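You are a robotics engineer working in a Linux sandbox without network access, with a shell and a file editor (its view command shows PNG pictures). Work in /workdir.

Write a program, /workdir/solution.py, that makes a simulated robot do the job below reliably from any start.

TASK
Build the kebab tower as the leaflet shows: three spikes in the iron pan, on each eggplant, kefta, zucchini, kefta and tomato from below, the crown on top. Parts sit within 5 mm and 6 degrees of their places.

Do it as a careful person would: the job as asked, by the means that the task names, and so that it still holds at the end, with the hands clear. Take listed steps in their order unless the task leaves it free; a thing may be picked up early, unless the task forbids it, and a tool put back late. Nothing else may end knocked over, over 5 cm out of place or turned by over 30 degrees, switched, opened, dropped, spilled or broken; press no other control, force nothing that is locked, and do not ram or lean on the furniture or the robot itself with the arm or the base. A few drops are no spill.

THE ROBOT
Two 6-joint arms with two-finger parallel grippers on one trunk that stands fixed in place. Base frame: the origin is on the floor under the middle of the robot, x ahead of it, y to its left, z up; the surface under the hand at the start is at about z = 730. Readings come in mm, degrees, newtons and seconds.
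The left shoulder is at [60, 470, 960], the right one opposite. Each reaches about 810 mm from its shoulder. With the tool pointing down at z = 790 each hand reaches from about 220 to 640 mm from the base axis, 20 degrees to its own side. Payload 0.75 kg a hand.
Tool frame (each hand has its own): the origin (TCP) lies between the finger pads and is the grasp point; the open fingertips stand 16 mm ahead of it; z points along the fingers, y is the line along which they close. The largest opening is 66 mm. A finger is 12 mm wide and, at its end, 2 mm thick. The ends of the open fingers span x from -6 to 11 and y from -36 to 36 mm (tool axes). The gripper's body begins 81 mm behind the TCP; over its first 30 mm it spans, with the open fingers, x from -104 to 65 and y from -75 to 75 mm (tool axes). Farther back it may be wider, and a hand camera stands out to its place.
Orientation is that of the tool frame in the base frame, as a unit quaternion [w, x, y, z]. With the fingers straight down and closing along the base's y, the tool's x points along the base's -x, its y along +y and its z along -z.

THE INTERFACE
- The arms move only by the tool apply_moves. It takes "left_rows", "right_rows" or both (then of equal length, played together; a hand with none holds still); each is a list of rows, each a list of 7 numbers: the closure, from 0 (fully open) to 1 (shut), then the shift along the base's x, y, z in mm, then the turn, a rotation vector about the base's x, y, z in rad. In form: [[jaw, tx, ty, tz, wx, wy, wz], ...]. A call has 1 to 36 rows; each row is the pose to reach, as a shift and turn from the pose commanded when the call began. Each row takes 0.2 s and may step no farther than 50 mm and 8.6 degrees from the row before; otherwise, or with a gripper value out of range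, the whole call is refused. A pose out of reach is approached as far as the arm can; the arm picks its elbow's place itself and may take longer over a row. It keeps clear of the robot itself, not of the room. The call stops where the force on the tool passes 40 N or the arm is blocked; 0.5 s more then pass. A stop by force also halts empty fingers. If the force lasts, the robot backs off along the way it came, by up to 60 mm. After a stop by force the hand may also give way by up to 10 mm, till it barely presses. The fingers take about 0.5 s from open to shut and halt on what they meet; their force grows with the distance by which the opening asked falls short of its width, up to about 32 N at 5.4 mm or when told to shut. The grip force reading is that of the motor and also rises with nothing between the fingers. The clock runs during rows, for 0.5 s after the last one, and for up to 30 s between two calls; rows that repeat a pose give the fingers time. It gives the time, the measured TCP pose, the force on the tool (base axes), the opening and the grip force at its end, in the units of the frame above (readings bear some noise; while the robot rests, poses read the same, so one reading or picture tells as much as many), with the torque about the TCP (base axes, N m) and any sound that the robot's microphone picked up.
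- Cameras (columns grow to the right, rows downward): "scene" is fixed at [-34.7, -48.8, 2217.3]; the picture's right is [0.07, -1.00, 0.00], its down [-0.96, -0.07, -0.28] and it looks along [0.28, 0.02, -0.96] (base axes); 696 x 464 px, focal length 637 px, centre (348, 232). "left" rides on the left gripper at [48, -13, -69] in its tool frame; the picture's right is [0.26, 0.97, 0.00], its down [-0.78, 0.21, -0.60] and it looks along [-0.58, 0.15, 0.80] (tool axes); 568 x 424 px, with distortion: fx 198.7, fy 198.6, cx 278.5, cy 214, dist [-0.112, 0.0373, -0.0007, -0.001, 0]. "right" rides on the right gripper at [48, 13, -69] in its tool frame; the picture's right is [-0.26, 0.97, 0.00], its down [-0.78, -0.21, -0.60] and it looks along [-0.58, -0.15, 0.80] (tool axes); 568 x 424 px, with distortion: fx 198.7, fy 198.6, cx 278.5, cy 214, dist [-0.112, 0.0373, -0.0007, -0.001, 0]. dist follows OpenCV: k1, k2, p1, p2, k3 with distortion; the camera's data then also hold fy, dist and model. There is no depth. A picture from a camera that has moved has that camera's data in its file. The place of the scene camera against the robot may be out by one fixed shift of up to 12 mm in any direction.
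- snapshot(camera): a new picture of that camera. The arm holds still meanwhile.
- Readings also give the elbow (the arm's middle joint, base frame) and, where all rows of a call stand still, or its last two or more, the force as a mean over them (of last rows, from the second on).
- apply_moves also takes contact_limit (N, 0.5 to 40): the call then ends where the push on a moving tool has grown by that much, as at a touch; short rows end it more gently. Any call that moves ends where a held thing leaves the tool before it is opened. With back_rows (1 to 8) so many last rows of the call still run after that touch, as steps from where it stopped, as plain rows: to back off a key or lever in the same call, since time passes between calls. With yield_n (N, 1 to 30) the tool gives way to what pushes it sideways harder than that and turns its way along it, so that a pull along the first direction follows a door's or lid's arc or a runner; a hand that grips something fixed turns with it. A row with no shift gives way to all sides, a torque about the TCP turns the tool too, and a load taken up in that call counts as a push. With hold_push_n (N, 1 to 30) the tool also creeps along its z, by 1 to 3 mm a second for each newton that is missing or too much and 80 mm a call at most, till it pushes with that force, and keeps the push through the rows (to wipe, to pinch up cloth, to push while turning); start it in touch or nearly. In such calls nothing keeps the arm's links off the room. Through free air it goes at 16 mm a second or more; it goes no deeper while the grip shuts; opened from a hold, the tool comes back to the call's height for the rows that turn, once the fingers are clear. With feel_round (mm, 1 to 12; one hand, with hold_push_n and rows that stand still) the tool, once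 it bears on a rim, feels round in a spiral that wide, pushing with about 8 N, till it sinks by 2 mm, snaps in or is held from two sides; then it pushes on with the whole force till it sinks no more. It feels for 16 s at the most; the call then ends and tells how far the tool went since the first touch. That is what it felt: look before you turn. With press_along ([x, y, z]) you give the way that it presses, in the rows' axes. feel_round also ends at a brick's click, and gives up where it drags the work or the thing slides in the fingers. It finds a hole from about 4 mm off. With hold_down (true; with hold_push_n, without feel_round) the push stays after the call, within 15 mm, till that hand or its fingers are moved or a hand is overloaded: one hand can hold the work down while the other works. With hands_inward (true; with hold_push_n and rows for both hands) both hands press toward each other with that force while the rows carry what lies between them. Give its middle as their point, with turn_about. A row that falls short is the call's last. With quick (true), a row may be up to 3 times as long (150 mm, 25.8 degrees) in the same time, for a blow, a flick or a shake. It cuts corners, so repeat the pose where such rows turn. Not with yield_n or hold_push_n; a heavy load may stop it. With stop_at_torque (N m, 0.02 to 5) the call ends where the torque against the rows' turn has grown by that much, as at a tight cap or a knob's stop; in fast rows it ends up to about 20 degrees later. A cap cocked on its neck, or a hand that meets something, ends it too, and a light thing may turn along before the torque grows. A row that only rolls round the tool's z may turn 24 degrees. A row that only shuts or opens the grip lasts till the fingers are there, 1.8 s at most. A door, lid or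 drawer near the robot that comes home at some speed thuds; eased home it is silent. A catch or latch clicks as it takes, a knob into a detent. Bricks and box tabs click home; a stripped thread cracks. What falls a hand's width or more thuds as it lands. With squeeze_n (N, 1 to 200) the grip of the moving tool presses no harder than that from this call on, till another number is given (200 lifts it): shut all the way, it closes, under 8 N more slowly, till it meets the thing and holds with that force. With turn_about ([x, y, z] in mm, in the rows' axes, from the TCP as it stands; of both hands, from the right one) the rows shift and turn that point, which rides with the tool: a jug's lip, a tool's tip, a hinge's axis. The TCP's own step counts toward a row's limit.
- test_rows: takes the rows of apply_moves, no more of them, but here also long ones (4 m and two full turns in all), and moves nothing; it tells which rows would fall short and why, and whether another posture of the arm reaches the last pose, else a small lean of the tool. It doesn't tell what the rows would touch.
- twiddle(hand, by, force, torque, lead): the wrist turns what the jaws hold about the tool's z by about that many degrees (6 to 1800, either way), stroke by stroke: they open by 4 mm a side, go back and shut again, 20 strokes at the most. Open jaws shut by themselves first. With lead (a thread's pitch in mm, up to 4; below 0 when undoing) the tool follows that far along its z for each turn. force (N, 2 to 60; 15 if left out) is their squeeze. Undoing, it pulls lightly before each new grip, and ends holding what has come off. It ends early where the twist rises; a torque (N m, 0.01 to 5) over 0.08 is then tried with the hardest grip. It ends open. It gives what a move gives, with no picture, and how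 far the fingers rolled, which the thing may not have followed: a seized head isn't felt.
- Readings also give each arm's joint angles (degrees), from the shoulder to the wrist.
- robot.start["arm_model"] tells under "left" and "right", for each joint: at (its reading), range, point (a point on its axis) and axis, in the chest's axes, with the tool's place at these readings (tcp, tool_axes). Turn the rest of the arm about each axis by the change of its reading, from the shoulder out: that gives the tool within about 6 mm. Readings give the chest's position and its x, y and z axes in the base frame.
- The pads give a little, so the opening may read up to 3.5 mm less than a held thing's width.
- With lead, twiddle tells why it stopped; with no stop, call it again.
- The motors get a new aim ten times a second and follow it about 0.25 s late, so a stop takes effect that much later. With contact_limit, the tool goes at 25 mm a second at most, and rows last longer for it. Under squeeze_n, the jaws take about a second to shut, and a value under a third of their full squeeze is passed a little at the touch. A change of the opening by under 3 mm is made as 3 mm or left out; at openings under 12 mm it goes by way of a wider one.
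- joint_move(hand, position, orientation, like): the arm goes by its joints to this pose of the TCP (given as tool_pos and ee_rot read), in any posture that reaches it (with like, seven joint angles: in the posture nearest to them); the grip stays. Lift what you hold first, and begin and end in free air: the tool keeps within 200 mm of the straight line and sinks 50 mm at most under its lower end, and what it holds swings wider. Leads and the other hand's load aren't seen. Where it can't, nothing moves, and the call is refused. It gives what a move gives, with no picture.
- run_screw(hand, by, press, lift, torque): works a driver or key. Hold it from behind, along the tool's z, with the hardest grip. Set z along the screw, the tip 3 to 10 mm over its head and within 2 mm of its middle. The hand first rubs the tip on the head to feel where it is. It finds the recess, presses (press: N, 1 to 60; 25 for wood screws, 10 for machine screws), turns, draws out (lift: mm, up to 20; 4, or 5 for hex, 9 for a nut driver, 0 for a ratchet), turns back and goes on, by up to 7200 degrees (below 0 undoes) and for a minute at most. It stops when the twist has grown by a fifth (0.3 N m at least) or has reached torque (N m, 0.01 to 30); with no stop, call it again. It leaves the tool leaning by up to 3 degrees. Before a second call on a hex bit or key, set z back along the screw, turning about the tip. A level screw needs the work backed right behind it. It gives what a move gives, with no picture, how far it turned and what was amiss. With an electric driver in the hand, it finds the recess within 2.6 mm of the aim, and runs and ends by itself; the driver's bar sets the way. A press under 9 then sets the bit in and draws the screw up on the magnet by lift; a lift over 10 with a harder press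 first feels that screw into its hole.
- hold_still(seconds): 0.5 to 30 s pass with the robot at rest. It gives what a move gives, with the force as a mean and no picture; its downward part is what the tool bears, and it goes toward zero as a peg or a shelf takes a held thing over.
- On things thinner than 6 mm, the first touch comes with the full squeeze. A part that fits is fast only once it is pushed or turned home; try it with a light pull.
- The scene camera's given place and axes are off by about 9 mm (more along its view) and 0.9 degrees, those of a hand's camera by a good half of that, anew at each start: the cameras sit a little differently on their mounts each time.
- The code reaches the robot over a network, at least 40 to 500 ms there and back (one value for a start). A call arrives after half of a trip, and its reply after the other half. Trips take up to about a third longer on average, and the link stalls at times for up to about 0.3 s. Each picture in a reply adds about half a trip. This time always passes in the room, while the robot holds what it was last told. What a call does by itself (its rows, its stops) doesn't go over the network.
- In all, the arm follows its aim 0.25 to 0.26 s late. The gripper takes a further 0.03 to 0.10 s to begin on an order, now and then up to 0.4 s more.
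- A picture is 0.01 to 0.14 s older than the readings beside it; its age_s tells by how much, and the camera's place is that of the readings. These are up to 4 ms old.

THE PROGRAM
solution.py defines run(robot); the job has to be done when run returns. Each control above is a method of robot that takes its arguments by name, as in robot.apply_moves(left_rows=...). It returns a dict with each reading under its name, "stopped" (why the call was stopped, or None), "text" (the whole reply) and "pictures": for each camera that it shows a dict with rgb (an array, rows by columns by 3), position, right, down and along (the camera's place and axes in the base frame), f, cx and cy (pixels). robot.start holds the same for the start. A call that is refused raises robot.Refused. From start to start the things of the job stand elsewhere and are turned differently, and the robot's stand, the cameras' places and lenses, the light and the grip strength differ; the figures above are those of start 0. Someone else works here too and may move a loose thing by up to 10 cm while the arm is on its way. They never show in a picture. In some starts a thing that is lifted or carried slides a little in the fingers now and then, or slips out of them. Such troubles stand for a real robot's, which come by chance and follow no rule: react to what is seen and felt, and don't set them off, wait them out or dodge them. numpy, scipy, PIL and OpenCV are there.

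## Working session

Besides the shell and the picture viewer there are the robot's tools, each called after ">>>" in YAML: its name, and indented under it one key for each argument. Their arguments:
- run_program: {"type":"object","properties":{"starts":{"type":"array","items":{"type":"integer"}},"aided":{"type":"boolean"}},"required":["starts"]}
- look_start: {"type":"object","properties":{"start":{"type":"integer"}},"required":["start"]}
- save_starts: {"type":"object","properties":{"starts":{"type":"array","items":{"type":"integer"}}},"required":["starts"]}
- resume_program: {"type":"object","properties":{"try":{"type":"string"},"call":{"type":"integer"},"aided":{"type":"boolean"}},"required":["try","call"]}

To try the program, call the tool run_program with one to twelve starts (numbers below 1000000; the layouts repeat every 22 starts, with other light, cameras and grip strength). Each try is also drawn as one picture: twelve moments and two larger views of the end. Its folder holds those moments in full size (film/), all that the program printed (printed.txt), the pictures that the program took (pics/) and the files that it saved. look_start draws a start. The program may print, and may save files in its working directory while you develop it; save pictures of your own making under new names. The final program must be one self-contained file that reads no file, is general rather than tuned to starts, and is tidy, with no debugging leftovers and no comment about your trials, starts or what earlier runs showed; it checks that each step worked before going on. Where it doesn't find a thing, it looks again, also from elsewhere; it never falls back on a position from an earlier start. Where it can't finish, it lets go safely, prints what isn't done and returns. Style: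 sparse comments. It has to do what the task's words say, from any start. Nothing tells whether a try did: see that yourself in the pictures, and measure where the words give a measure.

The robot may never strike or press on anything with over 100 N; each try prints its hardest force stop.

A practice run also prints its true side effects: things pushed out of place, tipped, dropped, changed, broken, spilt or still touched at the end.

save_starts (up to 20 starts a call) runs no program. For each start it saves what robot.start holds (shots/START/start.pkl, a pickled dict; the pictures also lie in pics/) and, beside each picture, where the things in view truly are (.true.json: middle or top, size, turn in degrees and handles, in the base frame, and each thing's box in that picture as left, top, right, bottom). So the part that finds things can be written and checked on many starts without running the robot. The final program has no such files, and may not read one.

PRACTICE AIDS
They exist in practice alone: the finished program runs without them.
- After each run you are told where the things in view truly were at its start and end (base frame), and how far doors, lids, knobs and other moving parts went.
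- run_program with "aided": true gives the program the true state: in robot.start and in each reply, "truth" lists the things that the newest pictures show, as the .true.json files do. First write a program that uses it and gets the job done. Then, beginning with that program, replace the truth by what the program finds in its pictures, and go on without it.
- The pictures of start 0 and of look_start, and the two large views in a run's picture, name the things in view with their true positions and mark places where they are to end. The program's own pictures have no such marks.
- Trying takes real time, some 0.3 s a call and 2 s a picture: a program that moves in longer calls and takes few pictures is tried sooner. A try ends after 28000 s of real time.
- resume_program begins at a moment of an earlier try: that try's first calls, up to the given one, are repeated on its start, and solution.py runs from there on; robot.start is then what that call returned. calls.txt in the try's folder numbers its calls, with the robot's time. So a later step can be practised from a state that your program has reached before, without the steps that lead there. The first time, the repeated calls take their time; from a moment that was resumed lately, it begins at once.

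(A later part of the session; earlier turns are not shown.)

```bash
cd /workdir && ls . src dev runs && cat src/a_head.py src/b_shapes.py src/c_view.py
```

```text
.:
dev
pics
runs
shots
solution.py
src
start0
v

dev:
__pycache__
build.py
cal.pkl
cam.py
col.py
crowns.pkl
fit.pkl
hooks.py
kin.py
lib0.py
mont.py
pnp.pkl
pnp.py
ref.pkl
shapefit.py
t1.py
t2.py
t3.py
t4.py
t5.py
t6.py
t7.py
t8.py
util.py
x1.py
x2.py
zoom.py

runs:
002_start0
003_start3
004_start0
005_start0
006_start10
006_start13
007_start0
007_start1
007_start2
007_start4
008_start1
009_start1

src:
a_head.py
b_shapes.py
c_view.py
d_find.py
e_arm.py
"""Builds the kebab tower with two tilted hands: one works while the other watches from the side."""
import cv2
import numpy as np
from scipy import ndimage
from scipy.optimize import least_squares
from scipy.spatial import ConvexHull
from scipy.spatial.transform import Rotation

TABLE = 730.0
UP = np.array([0.0, 0.0, 1.0])
norm, inv = np.linalg.norm, np.linalg.inv
from dev.hooks import note, trace, finish  # dev


def rot(vector):
    return Rotation.from_rotvec(vector).as_matrix()


def turn_of(matrix):
    return Rotation.from_matrix(matrix).as_rotvec()


def spin(degrees):
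    return rot(UP * np.radians(degrees))


def pose(p, R=np.eye(3)):
    T = np.zeros(np.broadcast_shapes(np.shape(p)[:-1], R.shape[:-2]) + (4, 4))
    T[..., :3, :3], T[..., :3, 3], T[..., 3, 3] = R, p, 1
    return T


def unit(v):
    return v / np.maximum(norm(v, axis=-1, keepdims=True), 1e-9)


def bearing(v):
    return np.degrees(np.arctan2(v[1], v[0]))


def wrap(angle, period=360):
    return (angle + period / 2) % period - period / 2


def gap(a, b):
    return norm(a[:2] - b[:2])


def grid(*axes):
    return np.stack(np.meshgrid(*axes, indexing="ij"), -1).reshape(-1, len(axes)).astype(float)


def span(half, step):
    return np.arange(-int(half / step), int(half / step) + 1) * step
# ---------------------------------------------------------------- shapes

class Solid:
    """A convex piece. A flat one (facing given) shows from that side only and hides nothing."""

    def __init__(self, points, facing=None, hides=True, weight=1.0):
        self.points, self.facing, self.weight = np.asarray(points, float), facing, weight
        self.planes = None
        if hides and facing is None:
            self.planes = np.unique(ConvexHull(self.points).equations.round(4), axis=0)


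def turned(profile, at=(0, 0), **options):
    sides = 6 * int(2 + np.sqrt(max(r for r, _ in profile)))
    a = np.linspace(0, 2 * np.pi, sides, endpoint=False)
    rings = [np.c_[at[0] + r * np.cos(a), at[1] + r * np.sin(a), np.full(sides, z)] for r, z in profile]
    return Solid(np.vstack(rings), **options)


def disc(r, z, at=(0, 0), side=1, weight=1.0):
    return turned([(r, z)], at, facing=UP * side, weight=weight)


def rounded(radius, half, across, down):
    a = np.radians(np.linspace(0, 90, 6))
    upper = list(zip(radius - across + across * np.cos(a), half - down + down * np.sin(a)))
    return upper + [(r, -z) for r, z in upper]


def food_shape(profile, cut=0.0):
    half = max(z for _, z in profile)
    holes = [disc(4.1, side * (half if cut else half - 0.6), side=side) for side in (1, -1)]
    return [turned(profile), *holes, *(disc(cut, side * half, side=side) for side in (1, -1) if cut)]


def crown_shape():
    solids = [turned([(11, 16), (13.5, 34), (9.5, 39)])]
    for corner in CORNERS:
        along = unit(corner)
        solids += [turned([(10, 0), (10, CUP)], corner, weight=0.3), disc(10, CUP, corner)]
        solids += [Solid(np.outer([16, 42], along) + side * np.cross(UP, along) + CUP * UP, hides=False, weight=0.5) for side in (8, -8)]
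    return solids


FOOD = {"eggplant": (23, 11), "zucchini": (19.7, 10), "kefta": (21.8, 12), "tomato": (18.7, 15)}
LAYERS = ["eggplant", "kefta", "zucchini", "kefta", "tomato"]
SOCKET, SPIKE, STUB, COLLAR, CUP, KNOB = 30.0, 172.0, 22.0, 29.0, 15.0, 32.0
CORNERS = np.array([spin(a) @ [50, 0, 0] for a in (0, 120, 240)])

SHAPES = {
    "eggplant": food_shape([(22.6, -11), (22.6, 11)], 22.5),
    "zucchini": food_shape([(19.4, -9.9), (19.4, 9.9)], 19.2),
    "kefta": food_shape(rounded(21.8, 12, 8, 7)),
    "tomato": food_shape(rounded(18.7, 15, 12, 10)),
    "spike": [turned([(2.8, COLLAR), (2.8, 160), (1, SPIKE)]), turned([(11, STUB), (11, COLLAR)], weight=0.3),
              disc(11, COLLAR), turned([(2.8, 0), (2.8, STUB)])],
    "pan": [turned([(89, 0), (95.5, 20.8)], hides=False), *(disc(10, SOCKET, c) for c in CORNERS),
            *(disc(3.3, SOCKET - 1.5, c, weight=3) for c in CORNERS)],
    "crown": crown_shape(),
}


def mirrored(opening, *pieces, **options):
    return [Solid((np.array(piece, float) + [0, opening / 2, 0]) * [1, side, 1], **options) for piece in pieces for side in (1, -1)]


def finger_edges(opening):
    heel, toe, notch = (10, -0.3, 16), (0.7, -0.4, 16), (3.35, 1.8, -1.05)
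    return mirrored(opening, (heel, toe), (heel, toe), (toe, (-16.6, 4.3, -30.3)), ((10, 1.5, 16), (16.85, 17.75, -19.9)),
                    (notch, (-9.55, 5.4, -35.2)), (notch, (9.6, 4.1, -30)), hides=False)


def finger_bulk(opening):
    blade = [(x, y, z) for z, xs, ys in ((16, (0.7, 10), (-0.3, 1.5)), (-40, (-20.5, 20.5), (5.5, 27))) for x in xs for y in ys]
    return mirrored(opening, blade, grid([-26, 24], [6, 27], [-40, -56]), grid([-21, 20], [7, 27], [-56, -78]), weight=0)


class Body:
    def __init__(self, kind, p, R=None, solids=None, margin=0.0):
        self.kind, self.margin = kind, margin
        self.p, self.R = np.array(p, float), np.eye(3) if R is None else R
        self.solids = SHAPES[kind] if solids is None else solids

    def copy(self):
        return Body(self.kind, self.p, self.R, self.solids, self.margin)

    def at(self, local):
        return np.asarray(local, float) @ self.R.T + self.p

    def nudge(self, step):
        self.p, self.R = self.p + step[:3], rot(step[3:]) @ self.R

    @property
    def pose(self):
        return pose(self.p, self.R)

    @pose.setter
    def pose(self, T):
        self.p, self.R = T[:3, 3].copy(), T[:3, :3].copy()

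    @property
    def axis(self):
        return self.R[:, 2]

    @property
    def lean(self):
        return np.degrees(np.arccos(min(1.0, abs(self.R[2, 2]))))

    def hides(self, eye, points, margin):
        start, rays = (eye - self.p) @ self.R, (points - eye) @ self.R
        hidden = np.zeros(len(points), bool)
        for solid in self.solids:
            if solid.planes is not None:
                slope = rays @ solid.planes[:, :3].T
                room = margin - solid.planes[:, 3] - solid.planes[:, :3] @ start
                t = room / np.where(np.abs(slope) < 1e-9, 1e-9, slope)
                enter = np.where(slope < 0, t, 0).max(1)
                hidden |= (enter < np.where(slope >= 0, t, 1).min(1)) & (enter < 1)
        return hidden
# ---------------------------------------------------------------- pictures and model fitting

def sample(image, uv):
    flat = uv.reshape(-1, 2).astype(np.float32)
    padded = np.zeros((-(-len(flat) // 1024) * 1024, 2), np.float32)
    padded[:len(flat)] = flat
    values = cv2.remap(image, padded.reshape(-1, 1024, 2), None, cv2.INTER_LINEAR, borderMode=cv2.BORDER_REPLICATE)
    return values.reshape(len(padded), -1)[:len(flat)].reshape(uv.shape[:-1] + image.shape[2:])


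class View:
    """A picture with its camera's pose and the things known to stand in the way."""

    def __init__(self, picture):
        self.C = np.array(picture["position"], float)
        self.R = Rotation.from_matrix(np.c_[picture["right"], picture["down"], picture["along"]]).as_matrix()
        self.f = np.array([picture["f"], picture.get("fy", picture["f"])])
        self.c = np.array([picture["cx"], picture["cy"]]) - 0.5
        self.dist = np.array(picture.get("dist", np.zeros(5)), float)
        self.rgb = np.asarray(picture["rgb"])
        self.size = np.array(self.rgb.shape[1::-1])
        self.screens = []
        level = np.log(cv2.GaussianBlur(self.rgb.astype(np.float32), (0, 0), 0.7) + 6)
        r, g, b = cv2.split(level)
        self.tint = cv2.merge([r - g, g - b, (r + g + b) / 3])
        tone = cv2.GaussianBlur((self.rgb.astype(np.float32) + 30) ** 2, (0, 0), 0.8)
        around = cv2.GaussianBlur(tone, (0, 0), 5) * 2
        mix = np.array([[1 / 3, 1 / 3, 1 / 3], [2, -2, 0], [0, 1.5, -1.5]], np.float32)
        self.slopes = [cv2.transform(cv2.Sobel(tone, -1, *d, scale=1 / 8) / around, mix) for d in ((1, 0), (0, 1))]

    @property
    def pose(self):
        return pose(self.C, self.R)

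    @pose.setter
    def pose(self, T):
        self.C, self.R = T[:3, 3].copy(), T[:3, :3].copy()

    def nudge(self, step, pivot):
        turn = rot(step[3:])
        self.C, self.R = pivot + turn @ (self.C - pivot) + step[:3], turn @ self.R

    def lens(self, Y):
        z = np.maximum(Y[..., 2], 1e-3)
        x, y = Y[..., 0] / z, Y[..., 1] / z
        k1, k2, p1, p2, k3 = self.dist
        r = np.minimum(x * x + y * y, 25)
        g = 1 + r * (k1 + r * (k2 + r * k3))
        uv = [x * g + 2 * p1 * x * y + p2 * (r + 2 * x * x), y * g + p1 * (r + 2 * y * y) + 2 * p2 * x * y]
        return np.stack(uv, -1) * self.f + self.c

    def project(self, X):
        return self.lens((X - self.C) @ self.R)

    def sees(self, X, border=4):
        uv = self.project(X)
        return ((X - self.C) @ self.R[:, 2] > 5) & (uv > border).all(-1) & (uv < self.size - 1 - border).all(-1)

    def clear(self, X, others=()):
        free = self.sees(X)
        for body in [*self.screens, *others]:
            free[free] = ~body.hides(self.C, X[free], body.margin)
        return free

    def slope(self, uv, normals):
        return sample(self.slopes[0], uv) * normals[..., :1] + sample(self.slopes[1], uv) * normals[..., 1:]

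    def edginess(self, uv, normals):
        """0..1: how surely an edge with this normal runs through these pixels."""
        gx, gy = sample(self.slopes[0], uv), sample(self.slopes[1], uv)
        across = ((gx * normals[..., :1] + gy * normals[..., 1:]) ** 2).sum(-1)
        along = ((gx * normals[..., 1:] - gy * normals[..., :1]) ** 2).sum(-1)
        strength = np.sqrt(np.maximum(across - 2 * along, 0))
        return strength / (strength + 0.04)


def outline(view, body, others=(), step=2.5):
    """Visible contour points of a body, their outward normals in the picture and their weights."""
    parts = [np.zeros((0, 7))]
    for solid in body.solids:
        X = body.at(solid.points)
        if solid.weight == 0 or solid.facing is not None and (body.R @ solid.facing) @ unit(view.C - X[0]) < 0.12:
            continue
        Y = (X - view.C) @ view.R
        X, Y = X[Y[:, 2] > 5], Y[Y[:, 2] > 5]
        if len(X) < 2:
            continue
        hull = cv2.convexHull((Y[:, :2] / Y[:, 2:]).astype(np.float32), returnPoints=False)[:, 0]
        loop = X[np.r_[hull, hull[0]]]
        arc = np.r_[0, np.cumsum(norm(np.diff(unit(loop - view.C), axis=0), axis=1))] * view.f[0]
        marks = np.linspace(0, arc[-1], max(8, int(arc[-1] / step)), endpoint=False)
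        here, ahead, behind = (np.stack([np.interp((marks + d) % arc[-1], arc, c) for c in loop.T], 1) for d in (0, 1, -1))
        tangent = unit(view.project(ahead) - view.project(behind))
        parts.append(np.c_[here, tangent[:, 1], -tangent[:, 0], np.full(len(here), solid.weight), np.zeros(len(here))])
    table = np.vstack(parts)
    table = table[view.clear(table[:, :3], [o for o in others if o is not body])]
    table = table[~body.hides(view.C, table[:, :3], -0.7)]
    return table[:, :3], table[:, 3:5], table[:, 5]


def seek(views, body, steps, others=(), penalty=0.0):
    """Moves the body by that one of the steps (shift and turn) which puts its contour best on edges."""
    score, total = np.zeros(len(steps)), 1e-6
    turns = rot(steps[:, 3:])
    for view in views:
        X, normals, weights = outline(view, body, others, step=4)
        keep = slice(None, None, 1 + len(X) // 250)
        X, normals, weights = X[keep], normals[keep], weights[keep]
        if len(X):
            moved = (X - body.p) @ turns.transpose(0, 2, 1) + body.p + steps[:, None, :3]
            score += view.edginess(view.project(moved), normals) @ weights
            total += weights.sum()
    best = np.argmax(score / total - penalty)
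    body.nudge(steps[best])
    return score[best] / total


def edge_offsets(view, X, normals, reach):
    """For each contour point: how far along its normal the nearest good edge lies, and how good it is."""
    offsets = span(reach + 0.5, 0.5)
    line = view.project(X)[:, None] + normals[:, None] * offsets[:, None]
    strength = norm(view.slope(line, normals[:, None]), axis=-1)
    left, middle, right = strength[:, :-2], strength[:, 1:-1], strength[:, 2:]
    peaks = np.where((middle >= left) & (middle > right), np.sqrt(middle), 0) * np.exp(-0.7 * (offsets[1:-1] / reach) ** 2)
    best, rows = peaks.argmax(1), np.arange(len(X))
    a, b, c = left[rows, best], middle[rows, best], right[rows, best]
    fine = np.clip(0.5 * (a - c) / np.minimum(a - 2 * b + c, -1e-9), -0.5, 0.5)
    quality = view.edginess(line[rows, best + 1], normals) * (peaks[rows, best] > 0)
    return offsets[best + 1] + 0.5 * fine, quality


def doubt(shift, rise, lean, yaw):
    return np.array([shift, shift, rise, *np.radians([lean, lean, yaw])]) + 1e-6


def refine(views, free, others=(), loose=(), reaches=(5, 4, 3, 2, 2)):
    """Fits bodies to the edges in the views. free and loose pair bodies and views with the doubt in their poses."""
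    movers = [m for m, _ in (*free, *loose)]
    bodies = [b for b, _ in free] + list(others)
    stiffness = np.concatenate([d for _, d in (*free, *loose)]) ** -2.0
    moved = np.zeros(len(stiffness))
    pivot = bodies[0].p.copy()
    for reach in reaches:
        rows, misses, trust = [np.zeros((0, len(moved)))], [np.zeros(0)], [np.zeros(0)]
        for view in views:
            for body in bodies:
                if not (body in movers or view in movers):
                    continue
                X, normals, weights = outline(view, body, bodies)
                if len(X) < 5:
                    continue
                uv = view.project(X)
                g = np.stack([((view.project(X + 0.1 * e) - uv) * normals).sum(1) * 10 for e in np.eye(3)], 1)
                J = np.zeros((len(X), len(moved)))
                for mover, about, sign in ((body, body.p, 1), (view, pivot, -1)):
                    if mover in movers:
                        k = 6 * movers.index(mover)
                        J[:, k:k + 6] = sign * np.c_[g, np.cross(X - about, g)]
                miss, quality = edge_offsets(view, X, normals, reach)
                rows.append(J), misses.append(miss), trust.append(weights * quality)
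        J, miss, trust = np.vstack(rows), np.concatenate(misses), np.concatenate(trust)
        step = np.zeros(len(moved))
        for width in (reach, reach / 2, reach / 3, reach / 3):
            w = trust / (1 + ((miss - J @ step) / width) ** 2) ** 2
            step = np.linalg.solve(J.T @ (J * w[:, None]) + np.diag(stiffness), J.T @ (w * miss) - stiffness * moved)
        moved += step
        for mover, part in zip(movers, step.reshape(-1, 6)):
            mover.nudge(part) if isinstance(mover, Body) else mover.nudge(part, pivot)


def support(view, body, others=(), least=12):
    """The share of a body's visible contour that lies on edges."""
    X, normals, weights = outline(view, body, others)
    if len(X) < least:
        return 0.0
    miss, quality = edge_offsets(view, X, normals, 2)
    return np.average(np.minimum(quality / 0.35, 1) * (np.abs(miss) < 1.3), weights=weights)
```

```bash
cd /workdir && cat src/d_find.py src/e_arm.py
```

```text
# ---------------------------------------------------------------- finding things on the table

AREA = (np.arange(215, 800, 2.0), np.arange(-660, 520, 2.0))
MAP = grid(*AREA).reshape(len(AREA[0]), len(AREA[1]), 2)


class Plan:
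    """A view laid flat on a level plane, in colours relative to the table's wood."""

    def __init__(self, view, height):
        self.X = np.dstack([MAP, np.full(MAP.shape[:2], TABLE + height)])
        coarse = self.X[::2, ::2].reshape(-1, 3)
        seen = view.clear(coarse) & (unit(view.C - coarse)[:, 2] > 0.35)
        self.seen = np.kron(seen.reshape(self.X[::2, ::2].shape[:2]), np.ones((2, 2)))[:MAP.shape[0], :MAP.shape[1]]
        self.seen = self.seen.astype(np.float32)
        self.red, self.yellow, self.light = cv2.split(sample(view.tint, view.project(self.X)) - wood(view))

    def like(self, red, yellow, red_spread, yellow_spread):
        return np.exp(-((self.red - red) / red_spread) ** 2 - ((self.yellow - yellow) / yellow_spread) ** 2)

    def grey(self):
        return self.like(-0.18, -0.28, 0.16, 0.17)

    def mean(self, values, inner, outer):
        reach = span(outer, 2)
        r = np.hypot(*np.meshgrid(reach, reach))
        kernel = ((r >= inner) & (r <= outer)).astype(np.float32)
        share = cv2.filter2D(self.seen, -1, kernel / kernel.sum())
        return cv2.filter2D((values * self.seen).astype(np.float32), -1, kernel / kernel.sum()) / (share + 0.1) * 1.1

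    def peaks(self, score, least, apart):
        top = (score == ndimage.maximum_filter(score, int(apart) | 1)) & (score > least) & (self.seen > 0)
        return self.X[top][np.argsort(-score[top])]


def wood(view):
    X = grid(np.arange(250, 800, 8), np.arange(-600, 600, 8), [TABLE])
    tints = sample(view.tint, view.project(X[view.sees(X)]))
    woody = (tints[:, 0] > 0.08) & (tints[:, 0] < 0.36) & (tints[:, 1] > 0.22) & (tints[:, 1] < 0.55) & (tints[:, 2] > 3.5)
    return np.median(tints[woody], 0) if woody.sum() > 60 else np.array([0.21, 0.33, 4.6], np.float32)


def colours(view, body, others=()):
    """The tints of the visible face of a convex body, relative to wood."""
    X = body.at(body.solids[0].points)
    X = np.vstack([body.p + (X - body.p) * k for k in (0.35, 0.6, 0.85)])
    X = X[view.clear(X, others)]
    return sample(view.tint, view.project(X)) - wood(view) if len(X) else np.zeros((0, 3))


def food_kind(view, body, others=()):
    tints = colours(view, body, others)
    if len(tints) < 20:
        return None
    red, yellow = np.median(tints[:, :2], 0)
    green = np.mean(tints[:, 1] - tints[:, 0]) / 2
    if red > 0.17 and green > -0.36:
        return "kefta" if green < -0.1 and red < 0.55 and yellow > -0.3 else "eggplant" if yellow < -0.3 else None
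    if red > 0.17:
        return "tomato" if yellow > -0.3 else "eggplant"
    return "zucchini" if green > 0.075 else "eggplant"


def food_marks(view):
    plan = Plan(view, 14)
    skin = plan.light < -0.3
    marks = {
        "eggplant": np.maximum(plan.like(-0.14, -0.07, 0.07, 0.12), skin * plan.like(0.1, -0.55, 0.22, 0.2)),
        "zucchini": np.maximum(plan.like(-0.23, 0.0, 0.08, 0.14), (plan.red < -0.28) * (plan.yellow > -0.15)),
        "kefta": plan.like(0.33, -0.1, 0.17, 0.14),
        "tomato": np.clip((plan.red - 0.4) / 0.2, 0, 1) * (plan.yellow > -0.3),
    }
    found = []
    for kind, mark in marks.items():
        radius = FOOD[kind][0]
        score = plan.mean(mark, 0, 0.85 * radius) - plan.mean(mark, 1.5 * radius, 2 * radius)
        found += [(kind, X) for X in plan.peaks(score, 0.25, 21)[:12]]
    return found


def fit_food(view, kind, X, others=()):
    body = Body(kind, X)
    seek([view], body, slides(9, 1.5), others)
    refine([view], [(body, doubt(10, 3, 8, 0))], others)
    return support(view, body, others), body


def find_food(view, near=None):
    fits = [fit_food(view, kind, X) for kind, X in food_marks(view) if near is None or gap(X, near) < 130]
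    found = []
    for score, body in sorted(fits, key=lambda f: -f[0]):
        if score > 0.55 and food_kind(view, body) == body.kind and all(gap(body.p, f.p) > 30 for f in found):
            body.score = score
            found.append(body)
    return found


def slides(half, step):
    return grid(span(half, step), span(half, step), [0], [0], [0], [0])


def agreement(views, body, others=()):
    """The mean support in the better half of the views that show the body."""
    scores = sorted(filter(None, (support(view, body, others) for view in views)))
    return np.mean(scores[len(scores) // 2:]) if scores else 0.0


def nearest(views, point, count=4):
    return sorted((v for v in views if v.clear(point[None])[0]), key=lambda v: norm(v.C - point))[:count]


def blobs(views, height, mark, inner, outer, least):
    """Places where the views agree on a round patch with a different surround."""
    total, count = 0, 0.3
    for view in views:
        plan = Plan(view, height)
        close = plan.seen * np.minimum(1, (300 / norm(plan.X - view.C, axis=-1)) ** 4)
        total, count = total + close * (plan.mean(mark(plan), 0, inner) - plan.mean(mark(plan), *outer)), count + close
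    plan.seen = count - 0.3
    return plan.peaks(total / count, least, inner * 1.5)


def find_pan(views):
    fits = []
    for X in blobs(views, 20, lambda plan: plan.grey() * (plan.light < -0.15), 85, (104, 124), 0.2)[:3]:
        pan, seeing = Body("pan", X - 20 * UP, solids=SHAPES["pan"][:1]), nearest(views, X)
        seek(seeing, pan, slides(21, 1.5))
        refine(seeing, [(pan, doubt(10, 2, 2, 0))])
        fits.append((agreement(seeing, pan), pan))
    score, pan = max(fits, key=lambda fit: fit[0], default=(0, None))
    return pan if score > 0.6 else None


def turn_pan(views, pan):
    """Turns the pan so that its sockets lie on the dark holes in the views."""
    yaws, score = np.arange(0, 120, 0.5), 0
    holes = about(2, np.radians(yaws))[:, None] @ (CORNERS + (SOCKET - 1.5) * UP)[..., None]
    rim = np.array([spin(a) @ [7, 0, 1.5] for a in range(0, 360, 30)])
    for view in views:
        here = Body("pan", pan.p, solids=SHAPES["pan"][:1])
        refine([view], [(here, doubt(4, 2, 0.5, 0))])
        X = here.p + holes[..., 0]
        dip = np.percentile(sample(view.tint, view.project(X[..., None, :] + rim))[..., 2], 25, axis=-1)
        dip -= sample(view.tint, view.project(X))[..., 2]
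        score = score + (np.clip(dip, -0.1, 0.5) * view.clear(X.reshape(-1, 3)).reshape(dip.shape)).sum(1)
    return Body("pan", [*pan.p[:2], TABLE], spin(yaws[np.argmax(ndimage.gaussian_filter1d(score, 2, mode="wrap"))]))


def find_spikes(views, others=()):
    """Spikes that stand in the rack."""
    found = []
    for X in blobs(views, COLLAR + 4, Plan.grey, 10, (15, 22), 0.12)[:12]:
        spike = Body("spike", X - COLLAR * UP, solids=SHAPES["spike"][:3])
        seeing = nearest(views, X, 3)
        seek(seeing, spike, slides(7, 0.7), others)
        refine(seeing, [(spike, doubt(5, 1, 1, 0))], others, [(v, doubt(1, 1, 0.3, 0.3)) for v in seeing[1:]], (3, 2, 2))
        rod = Body("spike", spike.p, spike.R, SHAPES["spike"][:1])
        spike.score = agreement(seeing, rod, others)
        if spike.score > 0.5 and all(gap(spike.p, other.p) > 30 for other in found):
            found.append(spike)
    return sorted(found, key=lambda spike: -spike.score)[:3]


def find_crown(views):
    fits = []
    for X in blobs(views, KNOB - 4, lambda plan: plan.grey() * (plan.light < -0.4), 12, (22, 34), 0.12)[:6]:
        seeing = nearest(views, X, 3)
        for yaw in range(0, 120, 10):
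            crown = Body("crown", [*X[:2], TABLE], spin(yaw))
            fits.append((seek(seeing, crown, slides(12, 2)), crown, seeing))
    fits = sorted(fits, key=lambda fit: -fit[0])[:3]
    for _, crown, seeing in fits:
        refine(seeing, [(crown, doubt(5, 1.5, 1, 8))])
        crown.score = agreement(seeing, crown)
    return max((crown for _, crown, _ in fits if crown.score > 0.5), key=lambda crown: crown.score, default=None)
# ---------------------------------------------------------------- arms

SHOULDERS = {"left": np.array([60.0, 470, 960]), "right": np.array([60.0, -470, 960])}
UPPER_ARM, FOREARM, HAND = np.array([59.55, 0, 300]), 300.0, 199.7
LOWEST, HIGHEST = np.radians([[-120, -70, 24, -160, 11, -165], [120, 67, 160, 160, 115, 165]])
WIDEST = 66.0


class Trouble(Exception):
    pass


def about(axis, angle):
    i, j = (axis + 1) % 3, (axis + 2) % 3
    R = np.zeros(np.shape(angle) + (3, 3))
    R[..., axis, axis] = 1
    R[..., i, i] = R[..., j, j] = np.cos(angle)
    R[..., j, i], R[..., i, j] = np.sin(angle), -np.sin(angle)
    return R


def facing(azimuth, tilt):
    """Tool axes for fingers that lean from straight down toward the azimuth, with the camera below them."""
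    return about(2, np.radians(azimuth)) @ about(1, np.radians(180 - np.asarray(tilt)))


def links(side, q):
    upper = about(2, q[..., 0]) @ about(1, q[..., 1])
    lower = upper @ about(1, q[..., 2])
    R = lower @ about(2, q[..., 3]) @ about(1, q[..., 4]) @ about(2, q[..., 5])
    elbow = SHOULDERS[side] + upper @ UPPER_ARM
    wrist = elbow + FOREARM * lower[..., 2]
    return pose(wrist + HAND * R[..., 2], R), wrist, elbow


def joints(side, T):
    d = T[..., :3, 3] - HAND * T[..., :3, 2] - SHOULDERS[side]
    upper, kink = norm(UPPER_ARM), np.arctan2(UPPER_ARM[0], UPPER_ARM[2])
    bend = np.arccos(np.clip(((d * d).sum(-1) - upper ** 2 - FOREARM ** 2) / (2 * upper * FOREARM), -1, 1))
    q1, q3 = np.arctan2(d[..., 1], d[..., 0]), bend + kink
    q2 = np.arctan2(norm(d[..., :2], axis=-1), d[..., 2]) - np.arctan2(FOREARM * np.sin(bend), upper + FOREARM * np.cos(bend)) - kink
    W = about(1, -q2 - q3) @ about(2, -q1) @ T[..., :3, :3]
    q4, q6 = np.arctan2(W[..., 1, 2], W[..., 0, 2]), np.arctan2(W[..., 2, 1], -W[..., 2, 0])
    return np.stack([q1, q2, q3, q4, np.arccos(np.clip(W[..., 2, 2], -1, 1)), q6], -1)


def eased(steps):
    return (1 - np.cos(np.linspace(0, np.pi, steps + 1)[1:])) / 2


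class Arm:
    """Poses here are true ones: readings corrected by the joint offsets that the cameras reveal."""

    def __init__(self, robot, side):
        self.robot, self.side = robot, side
        self.offsets, self.closure, self.load = np.zeros(6), 0.0, None
        self.read(robot.start)
        self.mount = inv(self.pose) @ View(robot.start["pictures"][side]).pose
        # Friction holds each joint anywhere in a band that lies round its command plus the sag.
        self.band, self.sag = np.radians([0.08, 0.85, 0.5, 0.5, 0.3, 0.5]), np.radians([0, 1.25, 0.6, 0, 0, 0])
        self.command = self.q - self.sag

    def read(self, reply):
        w, x, y, z = reply[self.side + "_ee_rot"]
        self.q = joints(self.side, pose(reply[self.side + "_tool_pos"], Rotation.from_quat([x, y, z, w]).as_matrix()))
        self.width = reply[self.side + "_grip_width"]
        self.reply = reply  # dev

    @property
    def pose(self):
        return self.place(self.q)

    def place(self, q):
        return links(self.side, q + self.offsets)[0]

    def solve(self, T):
        return joints(self.side, T) - self.offsets

    def play(self, path, **options):
        """Runs through joint positions, leading each joint by its friction. Returns why it stopped, if it did."""
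        stopped = None
        for part in np.array_split(path, -(-len(path) // 34)):
            start, lead, commands = self.q, self.command - self.q, []
            for before, q in zip([start, *part], part):
                lead = np.where(np.abs(q - before) > 2e-5, np.sign(q - before) * self.band - self.sag, lead)
                commands.append(q + lead)
            T, origin = links(self.side, np.array(commands + commands[-1:]))[0], links(self.side, self.command)[0]
            rows = np.c_[np.full(len(T), self.closure), T[:, :3, 3] - origin[:3, 3], turn_of(T[:, :3, :3] @ origin[:3, :3].T)]
            reply = self.robot.apply_moves(**{self.side + "_rows": rows.tolist()}, **options)
            self.read(reply)
            stopped = reply["stopped"]
            if stopped:
                self.command = self.q - self.sag
                break
            self.command, lag = commands[-1], self.q - commands[-1]
            way = np.sign(part[-1] - [start, *part][-2])
            slid = (np.abs(self.q - start) > 1e-3) & (way != 0)
            self.sag = np.where(slid, lag + way * self.band, np.clip(self.sag, lag - self.band, lag + self.band))
        return stopped

    def sweep(self, start, goal):
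        """Joint positions for a smooth move that is straight in the joints."""
        T = self.place(np.linspace(start, goal, 12))
        length = norm(np.diff(T[:, :3, 3], axis=0), axis=1).max() * 11
        turn = norm(turn_of(T[1:, :3, :3] @ T[:-1, :3, :3].transpose(0, 2, 1)), axis=1).max() * 11
        steps = int(max(length / 18, np.degrees(turn) / 3.2, np.degrees(np.abs(goal - start).max()) / 5)) + 2
        return start + np.outer(eased(steps), goal - start)

    def line(self, start, goal, pace=12):
        """Joint positions for a smooth move that is straight in space."""
        shift, turn = goal[:3, 3] - start[:3, 3], turn_of(goal[:3, :3] @ start[:3, :3].T)
        share = eased(int(max(norm(shift) / pace, np.degrees(norm(turn)) / 2.5)) + 2)[:, None]
        return self.solve(pose(start[:3, 3] + share * shift, rot(share * turn) @ start[:3, :3]))

    def settle(self, goal, within=0.7):
        for _ in range(5):
            miss = inv(self.pose) @ goal
            if norm(miss[:3, 3]) < within and np.degrees(norm(turn_of(miss[:3, :3]))) < within:
                break
            step = self.solve(goal) - self.q
            step[np.abs(step) < np.radians([0.02, 0.02, 0.03, 0.1, 0.06, 0.2])] = 0
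            self.play(self.q + np.outer(eased(2 + int(norm(miss[:3, 3]) / 10)), step))
            note("   settle", self.side, miss[:3, 3], np.degrees(step), np.degrees(self.solve(goal) - self.q))  # dev

    def grip(self, opening, squeeze=200):
        self.closure = float(np.clip(1 - opening / WIDEST, 0, 1))
        rows = [[self.closure, 0, 0, 0, 0, 0, 0]] * (7 if opening == 0 else 3)
        self.read(self.robot.apply_moves(**{self.side + "_rows": rows}, squeeze_n=squeeze))
```

```bash
cd /workdir && cat dev/build.py dev/hooks.py dev/util.py dev/x1.py dev/t5.py
```

```text
import glob,sys,re
final='--final' in sys.argv; extra=[a for a in sys.argv[1:] if a.endswith('.py')]
parts=[open(f).read().rstrip('\n') for f in sorted(glob.glob('/workdir/src/*.py'))+extra]
s='\n\n\n'.join(parts)+'\n'
if final: s=''.join(l for l in s.splitlines(True) if not l.rstrip().endswith('# dev'))
else: s=s.replace('from dev.hooks import','import sys; sys.path.insert(0,"/workdir"); from dev.hooks import')
open('/workdir/solution.py','w').write(s); compile(s,'solution.py','exec'); print(len(s.splitlines()),'lines')
import pickle, numpy as np
np.set_printoptions(precision=2,suppress=True,linewidth=220)
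LOG=[]; NOTES=[]
def note(*a): NOTES.append(' '.join(str(round(float(x),2)) if isinstance(x,(float,np.floating)) else str(x) for x in a))
def trace(tag,**k): LOG.append((tag,k))
def finish():
    open('notes.txt','w').write('\n'.join(NOTES)+'\n'); pickle.dump(LOG,open('log.pkl','wb'))
import sys,glob,pickle,json,time
sys.path.insert(0,'/workdir/dev'); sys.path.insert(0,'/workdir')
import numpy as np, cv2
np.set_printoptions(precision=2,suppress=True,linewidth=200)
def load(upto='z'):
    import types
    m=types.ModuleType('S')
    for f in sorted(glob.glob('/workdir/src/*.py')):
        if f.split('/')[-1][0]<=upto: exec(compile(open(f).read(),f,'exec'),m.__dict__)
    return m
def draw(S,view,bodies,scale=2,gamma=0.7,crop=None,flip=True,text=None,screens=False):
    im=cv2.resize(view.rgb[...,::-1].copy(),None,fx=scale,fy=scale,interpolation=cv2.INTER_CUBIC)
    im=(255*(im/255.)**gamma).astype(np.uint8)
    cols={'eggplant':(255,0,255),'zucchini':(0,255,0),'kefta':(255,255,0),'tomato':(0,255,255)}
    for b in list(bodies)+(list(view.screens) if screens else []):
        sc=view.screens
        if b in sc: view.screens=[]
        X,n,w=S.outline(view,b,bodies if b not in sc else ()); view.screens=sc
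        for u in (view.project(X)+.5)*scale-.5: cv2.circle(im,(int(u[0]*8),int(u[1]*8)),5 if scale<3 else 8,cols.get(b.kind,(0,0,255)),-1,cv2.LINE_AA,3)
    if crop is not None:
        c,h=crop; u=view.project(np.array(c,float))*scale; h=int(h*scale); u=np.clip(u,-h,3000).astype(int)
        im=cv2.copyMakeBorder(im,2*h,3000,2*h,3000,0)[u[1]+h:u[1]+3*h,u[0]+h:u[0]+3*h]
    if flip and view.size[0]==568: im=im[::-1,::-1]
    im=im.copy()
    if text: cv2.putText(im,text,(4,14),0,0.45,(0,255,255),1)
    return im
def sheet(ims,out,cols):
    H=max(i.shape[0] for i in ims); W=max(i.shape[1] for i in ims)
    ims=[cv2.copyMakeBorder(i,0,H-i.shape[0],0,W-i.shape[1],0) for i in ims]
    while len(ims)%cols: ims.append(np.zeros_like(ims[0]))
    cv2.imwrite(f'/workdir/v/{out}.png',np.vstack([np.hstack(ims[i:i+cols]) for i in range(0,len(ims),cols)]))
def log(run): return pickle.load(open(glob.glob(f'/workdir/runs/{run}*/log.pkl')[0],'rb'))
def truth(s):
    T={}
    for c in ['scene','left','right']:
        for th in json.load(open(f'/workdir/shots/{s%22}/pics/000_{c}.true.json'))['things']: T[(th['name'],tuple(th['centre']))]=th
    return list(T.values())
def ticked(rgb,box,scale=4,gamma=0.6,step=20):
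    x0,y0,x1,y1=box; im=rgb[::-1,::-1,::-1][y0:y1,x0:x1]; im=(255*(im/255.)**gamma).astype(np.uint8)
    im=cv2.resize(im,None,fx=scale,fy=scale,interpolation=cv2.INTER_CUBIC)
    for x in range(-(-x0//step)*step,x1,step):
        for y in range(-(-y0//step)*step,y1,step): cv2.circle(im,(int((x-x0+.5)*scale),int((y-y0+.5)*scale)),1,(0,0,255),-1)
        cv2.putText(im,str(x),(int((x-x0+.5)*scale)-12,10),0,.4,(0,255,255),1)
    for y in range(-(-y0//step)*step,y1,step): cv2.putText(im,str(y),(0,int((y-y0+.5)*scale)+4),0,.4,(0,255,255),1)
    return im
def run(robot):
    try:
        arms={s:Arm(robot,s) for s in SHOULDERS}
        trace('start',start=robot.start)
        def snap(a,tag): trace(tag,cam=a.side,pic=robot.snapshot(camera=a.side)['pictures'][a.side],q=a.q.copy(),width=a.width)
        def go(a,x,y,z,da,t):
            sg=1 if a.side=='left' else -1
            p=np.array([x,y*sg,z],float); T=pose(p,facing(bearing(p-SHOULDERS[a.side])+da*sg,t))
            q=a.solve(T); st=a.play(a.sweep(a.q,q))
            note('go',a.side,p,np.degrees(q),'err',a.pose[:3,3]-p,np.degrees(a.q-q),'sag',np.degrees(a.sag),st); return T
        for a in arms.values(): go(a,330,380,980,0,0)
        rng=np.random.default_rng(1)
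        for a in arms.values():
            for P in [(360,420,950,-15,0),(400,330,950,30,5),(330,230,950,-35,0),(300,100,950,10,5),(400,80,960,30,35),(430,170,960,-30,35),(500,400,960,-35,30)]:
                T=go(a,*P); snap(a,'cal')
            T=go(a,440,60,970,0,35)
            for k in range(6):
                T=pose(rng.normal(0,2,3))@T; note('goal',k); a.settle(T,0.5); note('   left',(inv(a.pose)@T)[:3,3])
            T2=pose([0,0,-30])@T; a.play(a.line(a.pose,T2,6)); note('down',a.pose[:3,3]-T2[:3,3]); a.play(a.line(a.pose,T,6)); note('up',a.pose[:3,3]-T[:3,3])
            for w in (66,44,22,3):
                a.grip(w); snap(a,'finger'); note('w',w,a.width)
            a.grip(66)
            go(a,330,380,980,0,0)
    finally: finish()
# reference camera poses from true food positions -> dev/ref.pkl
from util import *
from kin import qm
from scipy.optimize import least_squares
S=load(); KN={'egg':'eggplant','zuc':'zucchini','kef':'kefta','sma':'tomato'}; out={}
def shots(s):
    for run in glob.glob(f'/workdir/runs/00[4-7]_start{s}'):
        for t,x in pickle.load(open(run+'/log.pkl','rb')):
            if isinstance(x,dict) and 'cam' in x and x['cam']!='scene' and t not in('hand','finger'):
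                h=x['cam']; q=x['q'] if 'q' in x else S.joints(h,S.pose(x['read'][h+'_tool_pos'],qm(x['read'][h+'_ee_rot'])))
                yield h,q,x['pic']
for s in (0,1,2,4,10,13):
    T=truth(s); B=[S.Body(KN[t['name'][:3]],t['centre']) for t in T if t['name'][:3] in KN]; A=list(shots(s))
    for h in ('left','right'):
        V=[(q,S.View(p),p) for hh,q,p in A if hh==h]
        M=np.mean([S.inv(S.links(h,q)[0])@v.pose for q,v,_ in V],0); M[:3,:3]=S.Rotation.from_matrix(M[:3,:3]).as_matrix()
        for q,v,_ in V: v.pose=M
        b=S.Body('fingers',[0,0,0],solids=S.finger_edges(65.9)); vs=[v for _,v,_ in V][:8]
        S.seek(vs[::2],b,S.grid(S.span(18,1.5),S.span(12,1),S.span(22,2),[0],[0],[0])); S.refine(vs,[(b,S.doubt(5,5,.3,.3))])
        M=S.inv(b.pose)@M; obs=[]
        for q,v,_ in V:
            Tq=S.links(h,q)[0]; v.pose=Tq@M; v.screens=[S.Body('hand',Tq[:3,3],Tq[:3,:3],S.finger_bulk(66),1.0)]; P=[];U=[]
            for f in S.find_food(v):
                c=[b for b in B if b.kind==f.kind]
                if c:
                    b=min(c,key=lambda b:S.gap(b.p,f.p))
                    if S.gap(b.p,f.p)<60: P.append(b.p);U.append(v.project(f.p))
            obs.append((np.array(P).reshape(-1,3),np.array(U).reshape(-1,2)))
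        def cam(x,q): return S.links(h,q+np.radians(x[:6]))[0]@S.pose(x[6:9],S.rot(np.radians(x[9:12])))@M
        def f(x):
            e=[]
            for (q,v,_),(P,U) in zip(V,obs): v.pose=cam(x,q); e.append((v.project(P)-U).ravel())
            return np.r_[np.concatenate(e),x[:6]/3,x[6:9]/2,x[9:]/0.4]
        r=least_squares(f,np.zeros(12),loss='soft_l1'); print(s,h,len(V),r.x,'res',np.median(abs(r.fun)).round(2),M[:3,3])
        out[s,h]=dict(M=M,x=r.x,V=[(q,cam(r.x,q),p) for q,v,p in V])
pickle.dump(out,open('dev/ref.pkl','wb'))
```

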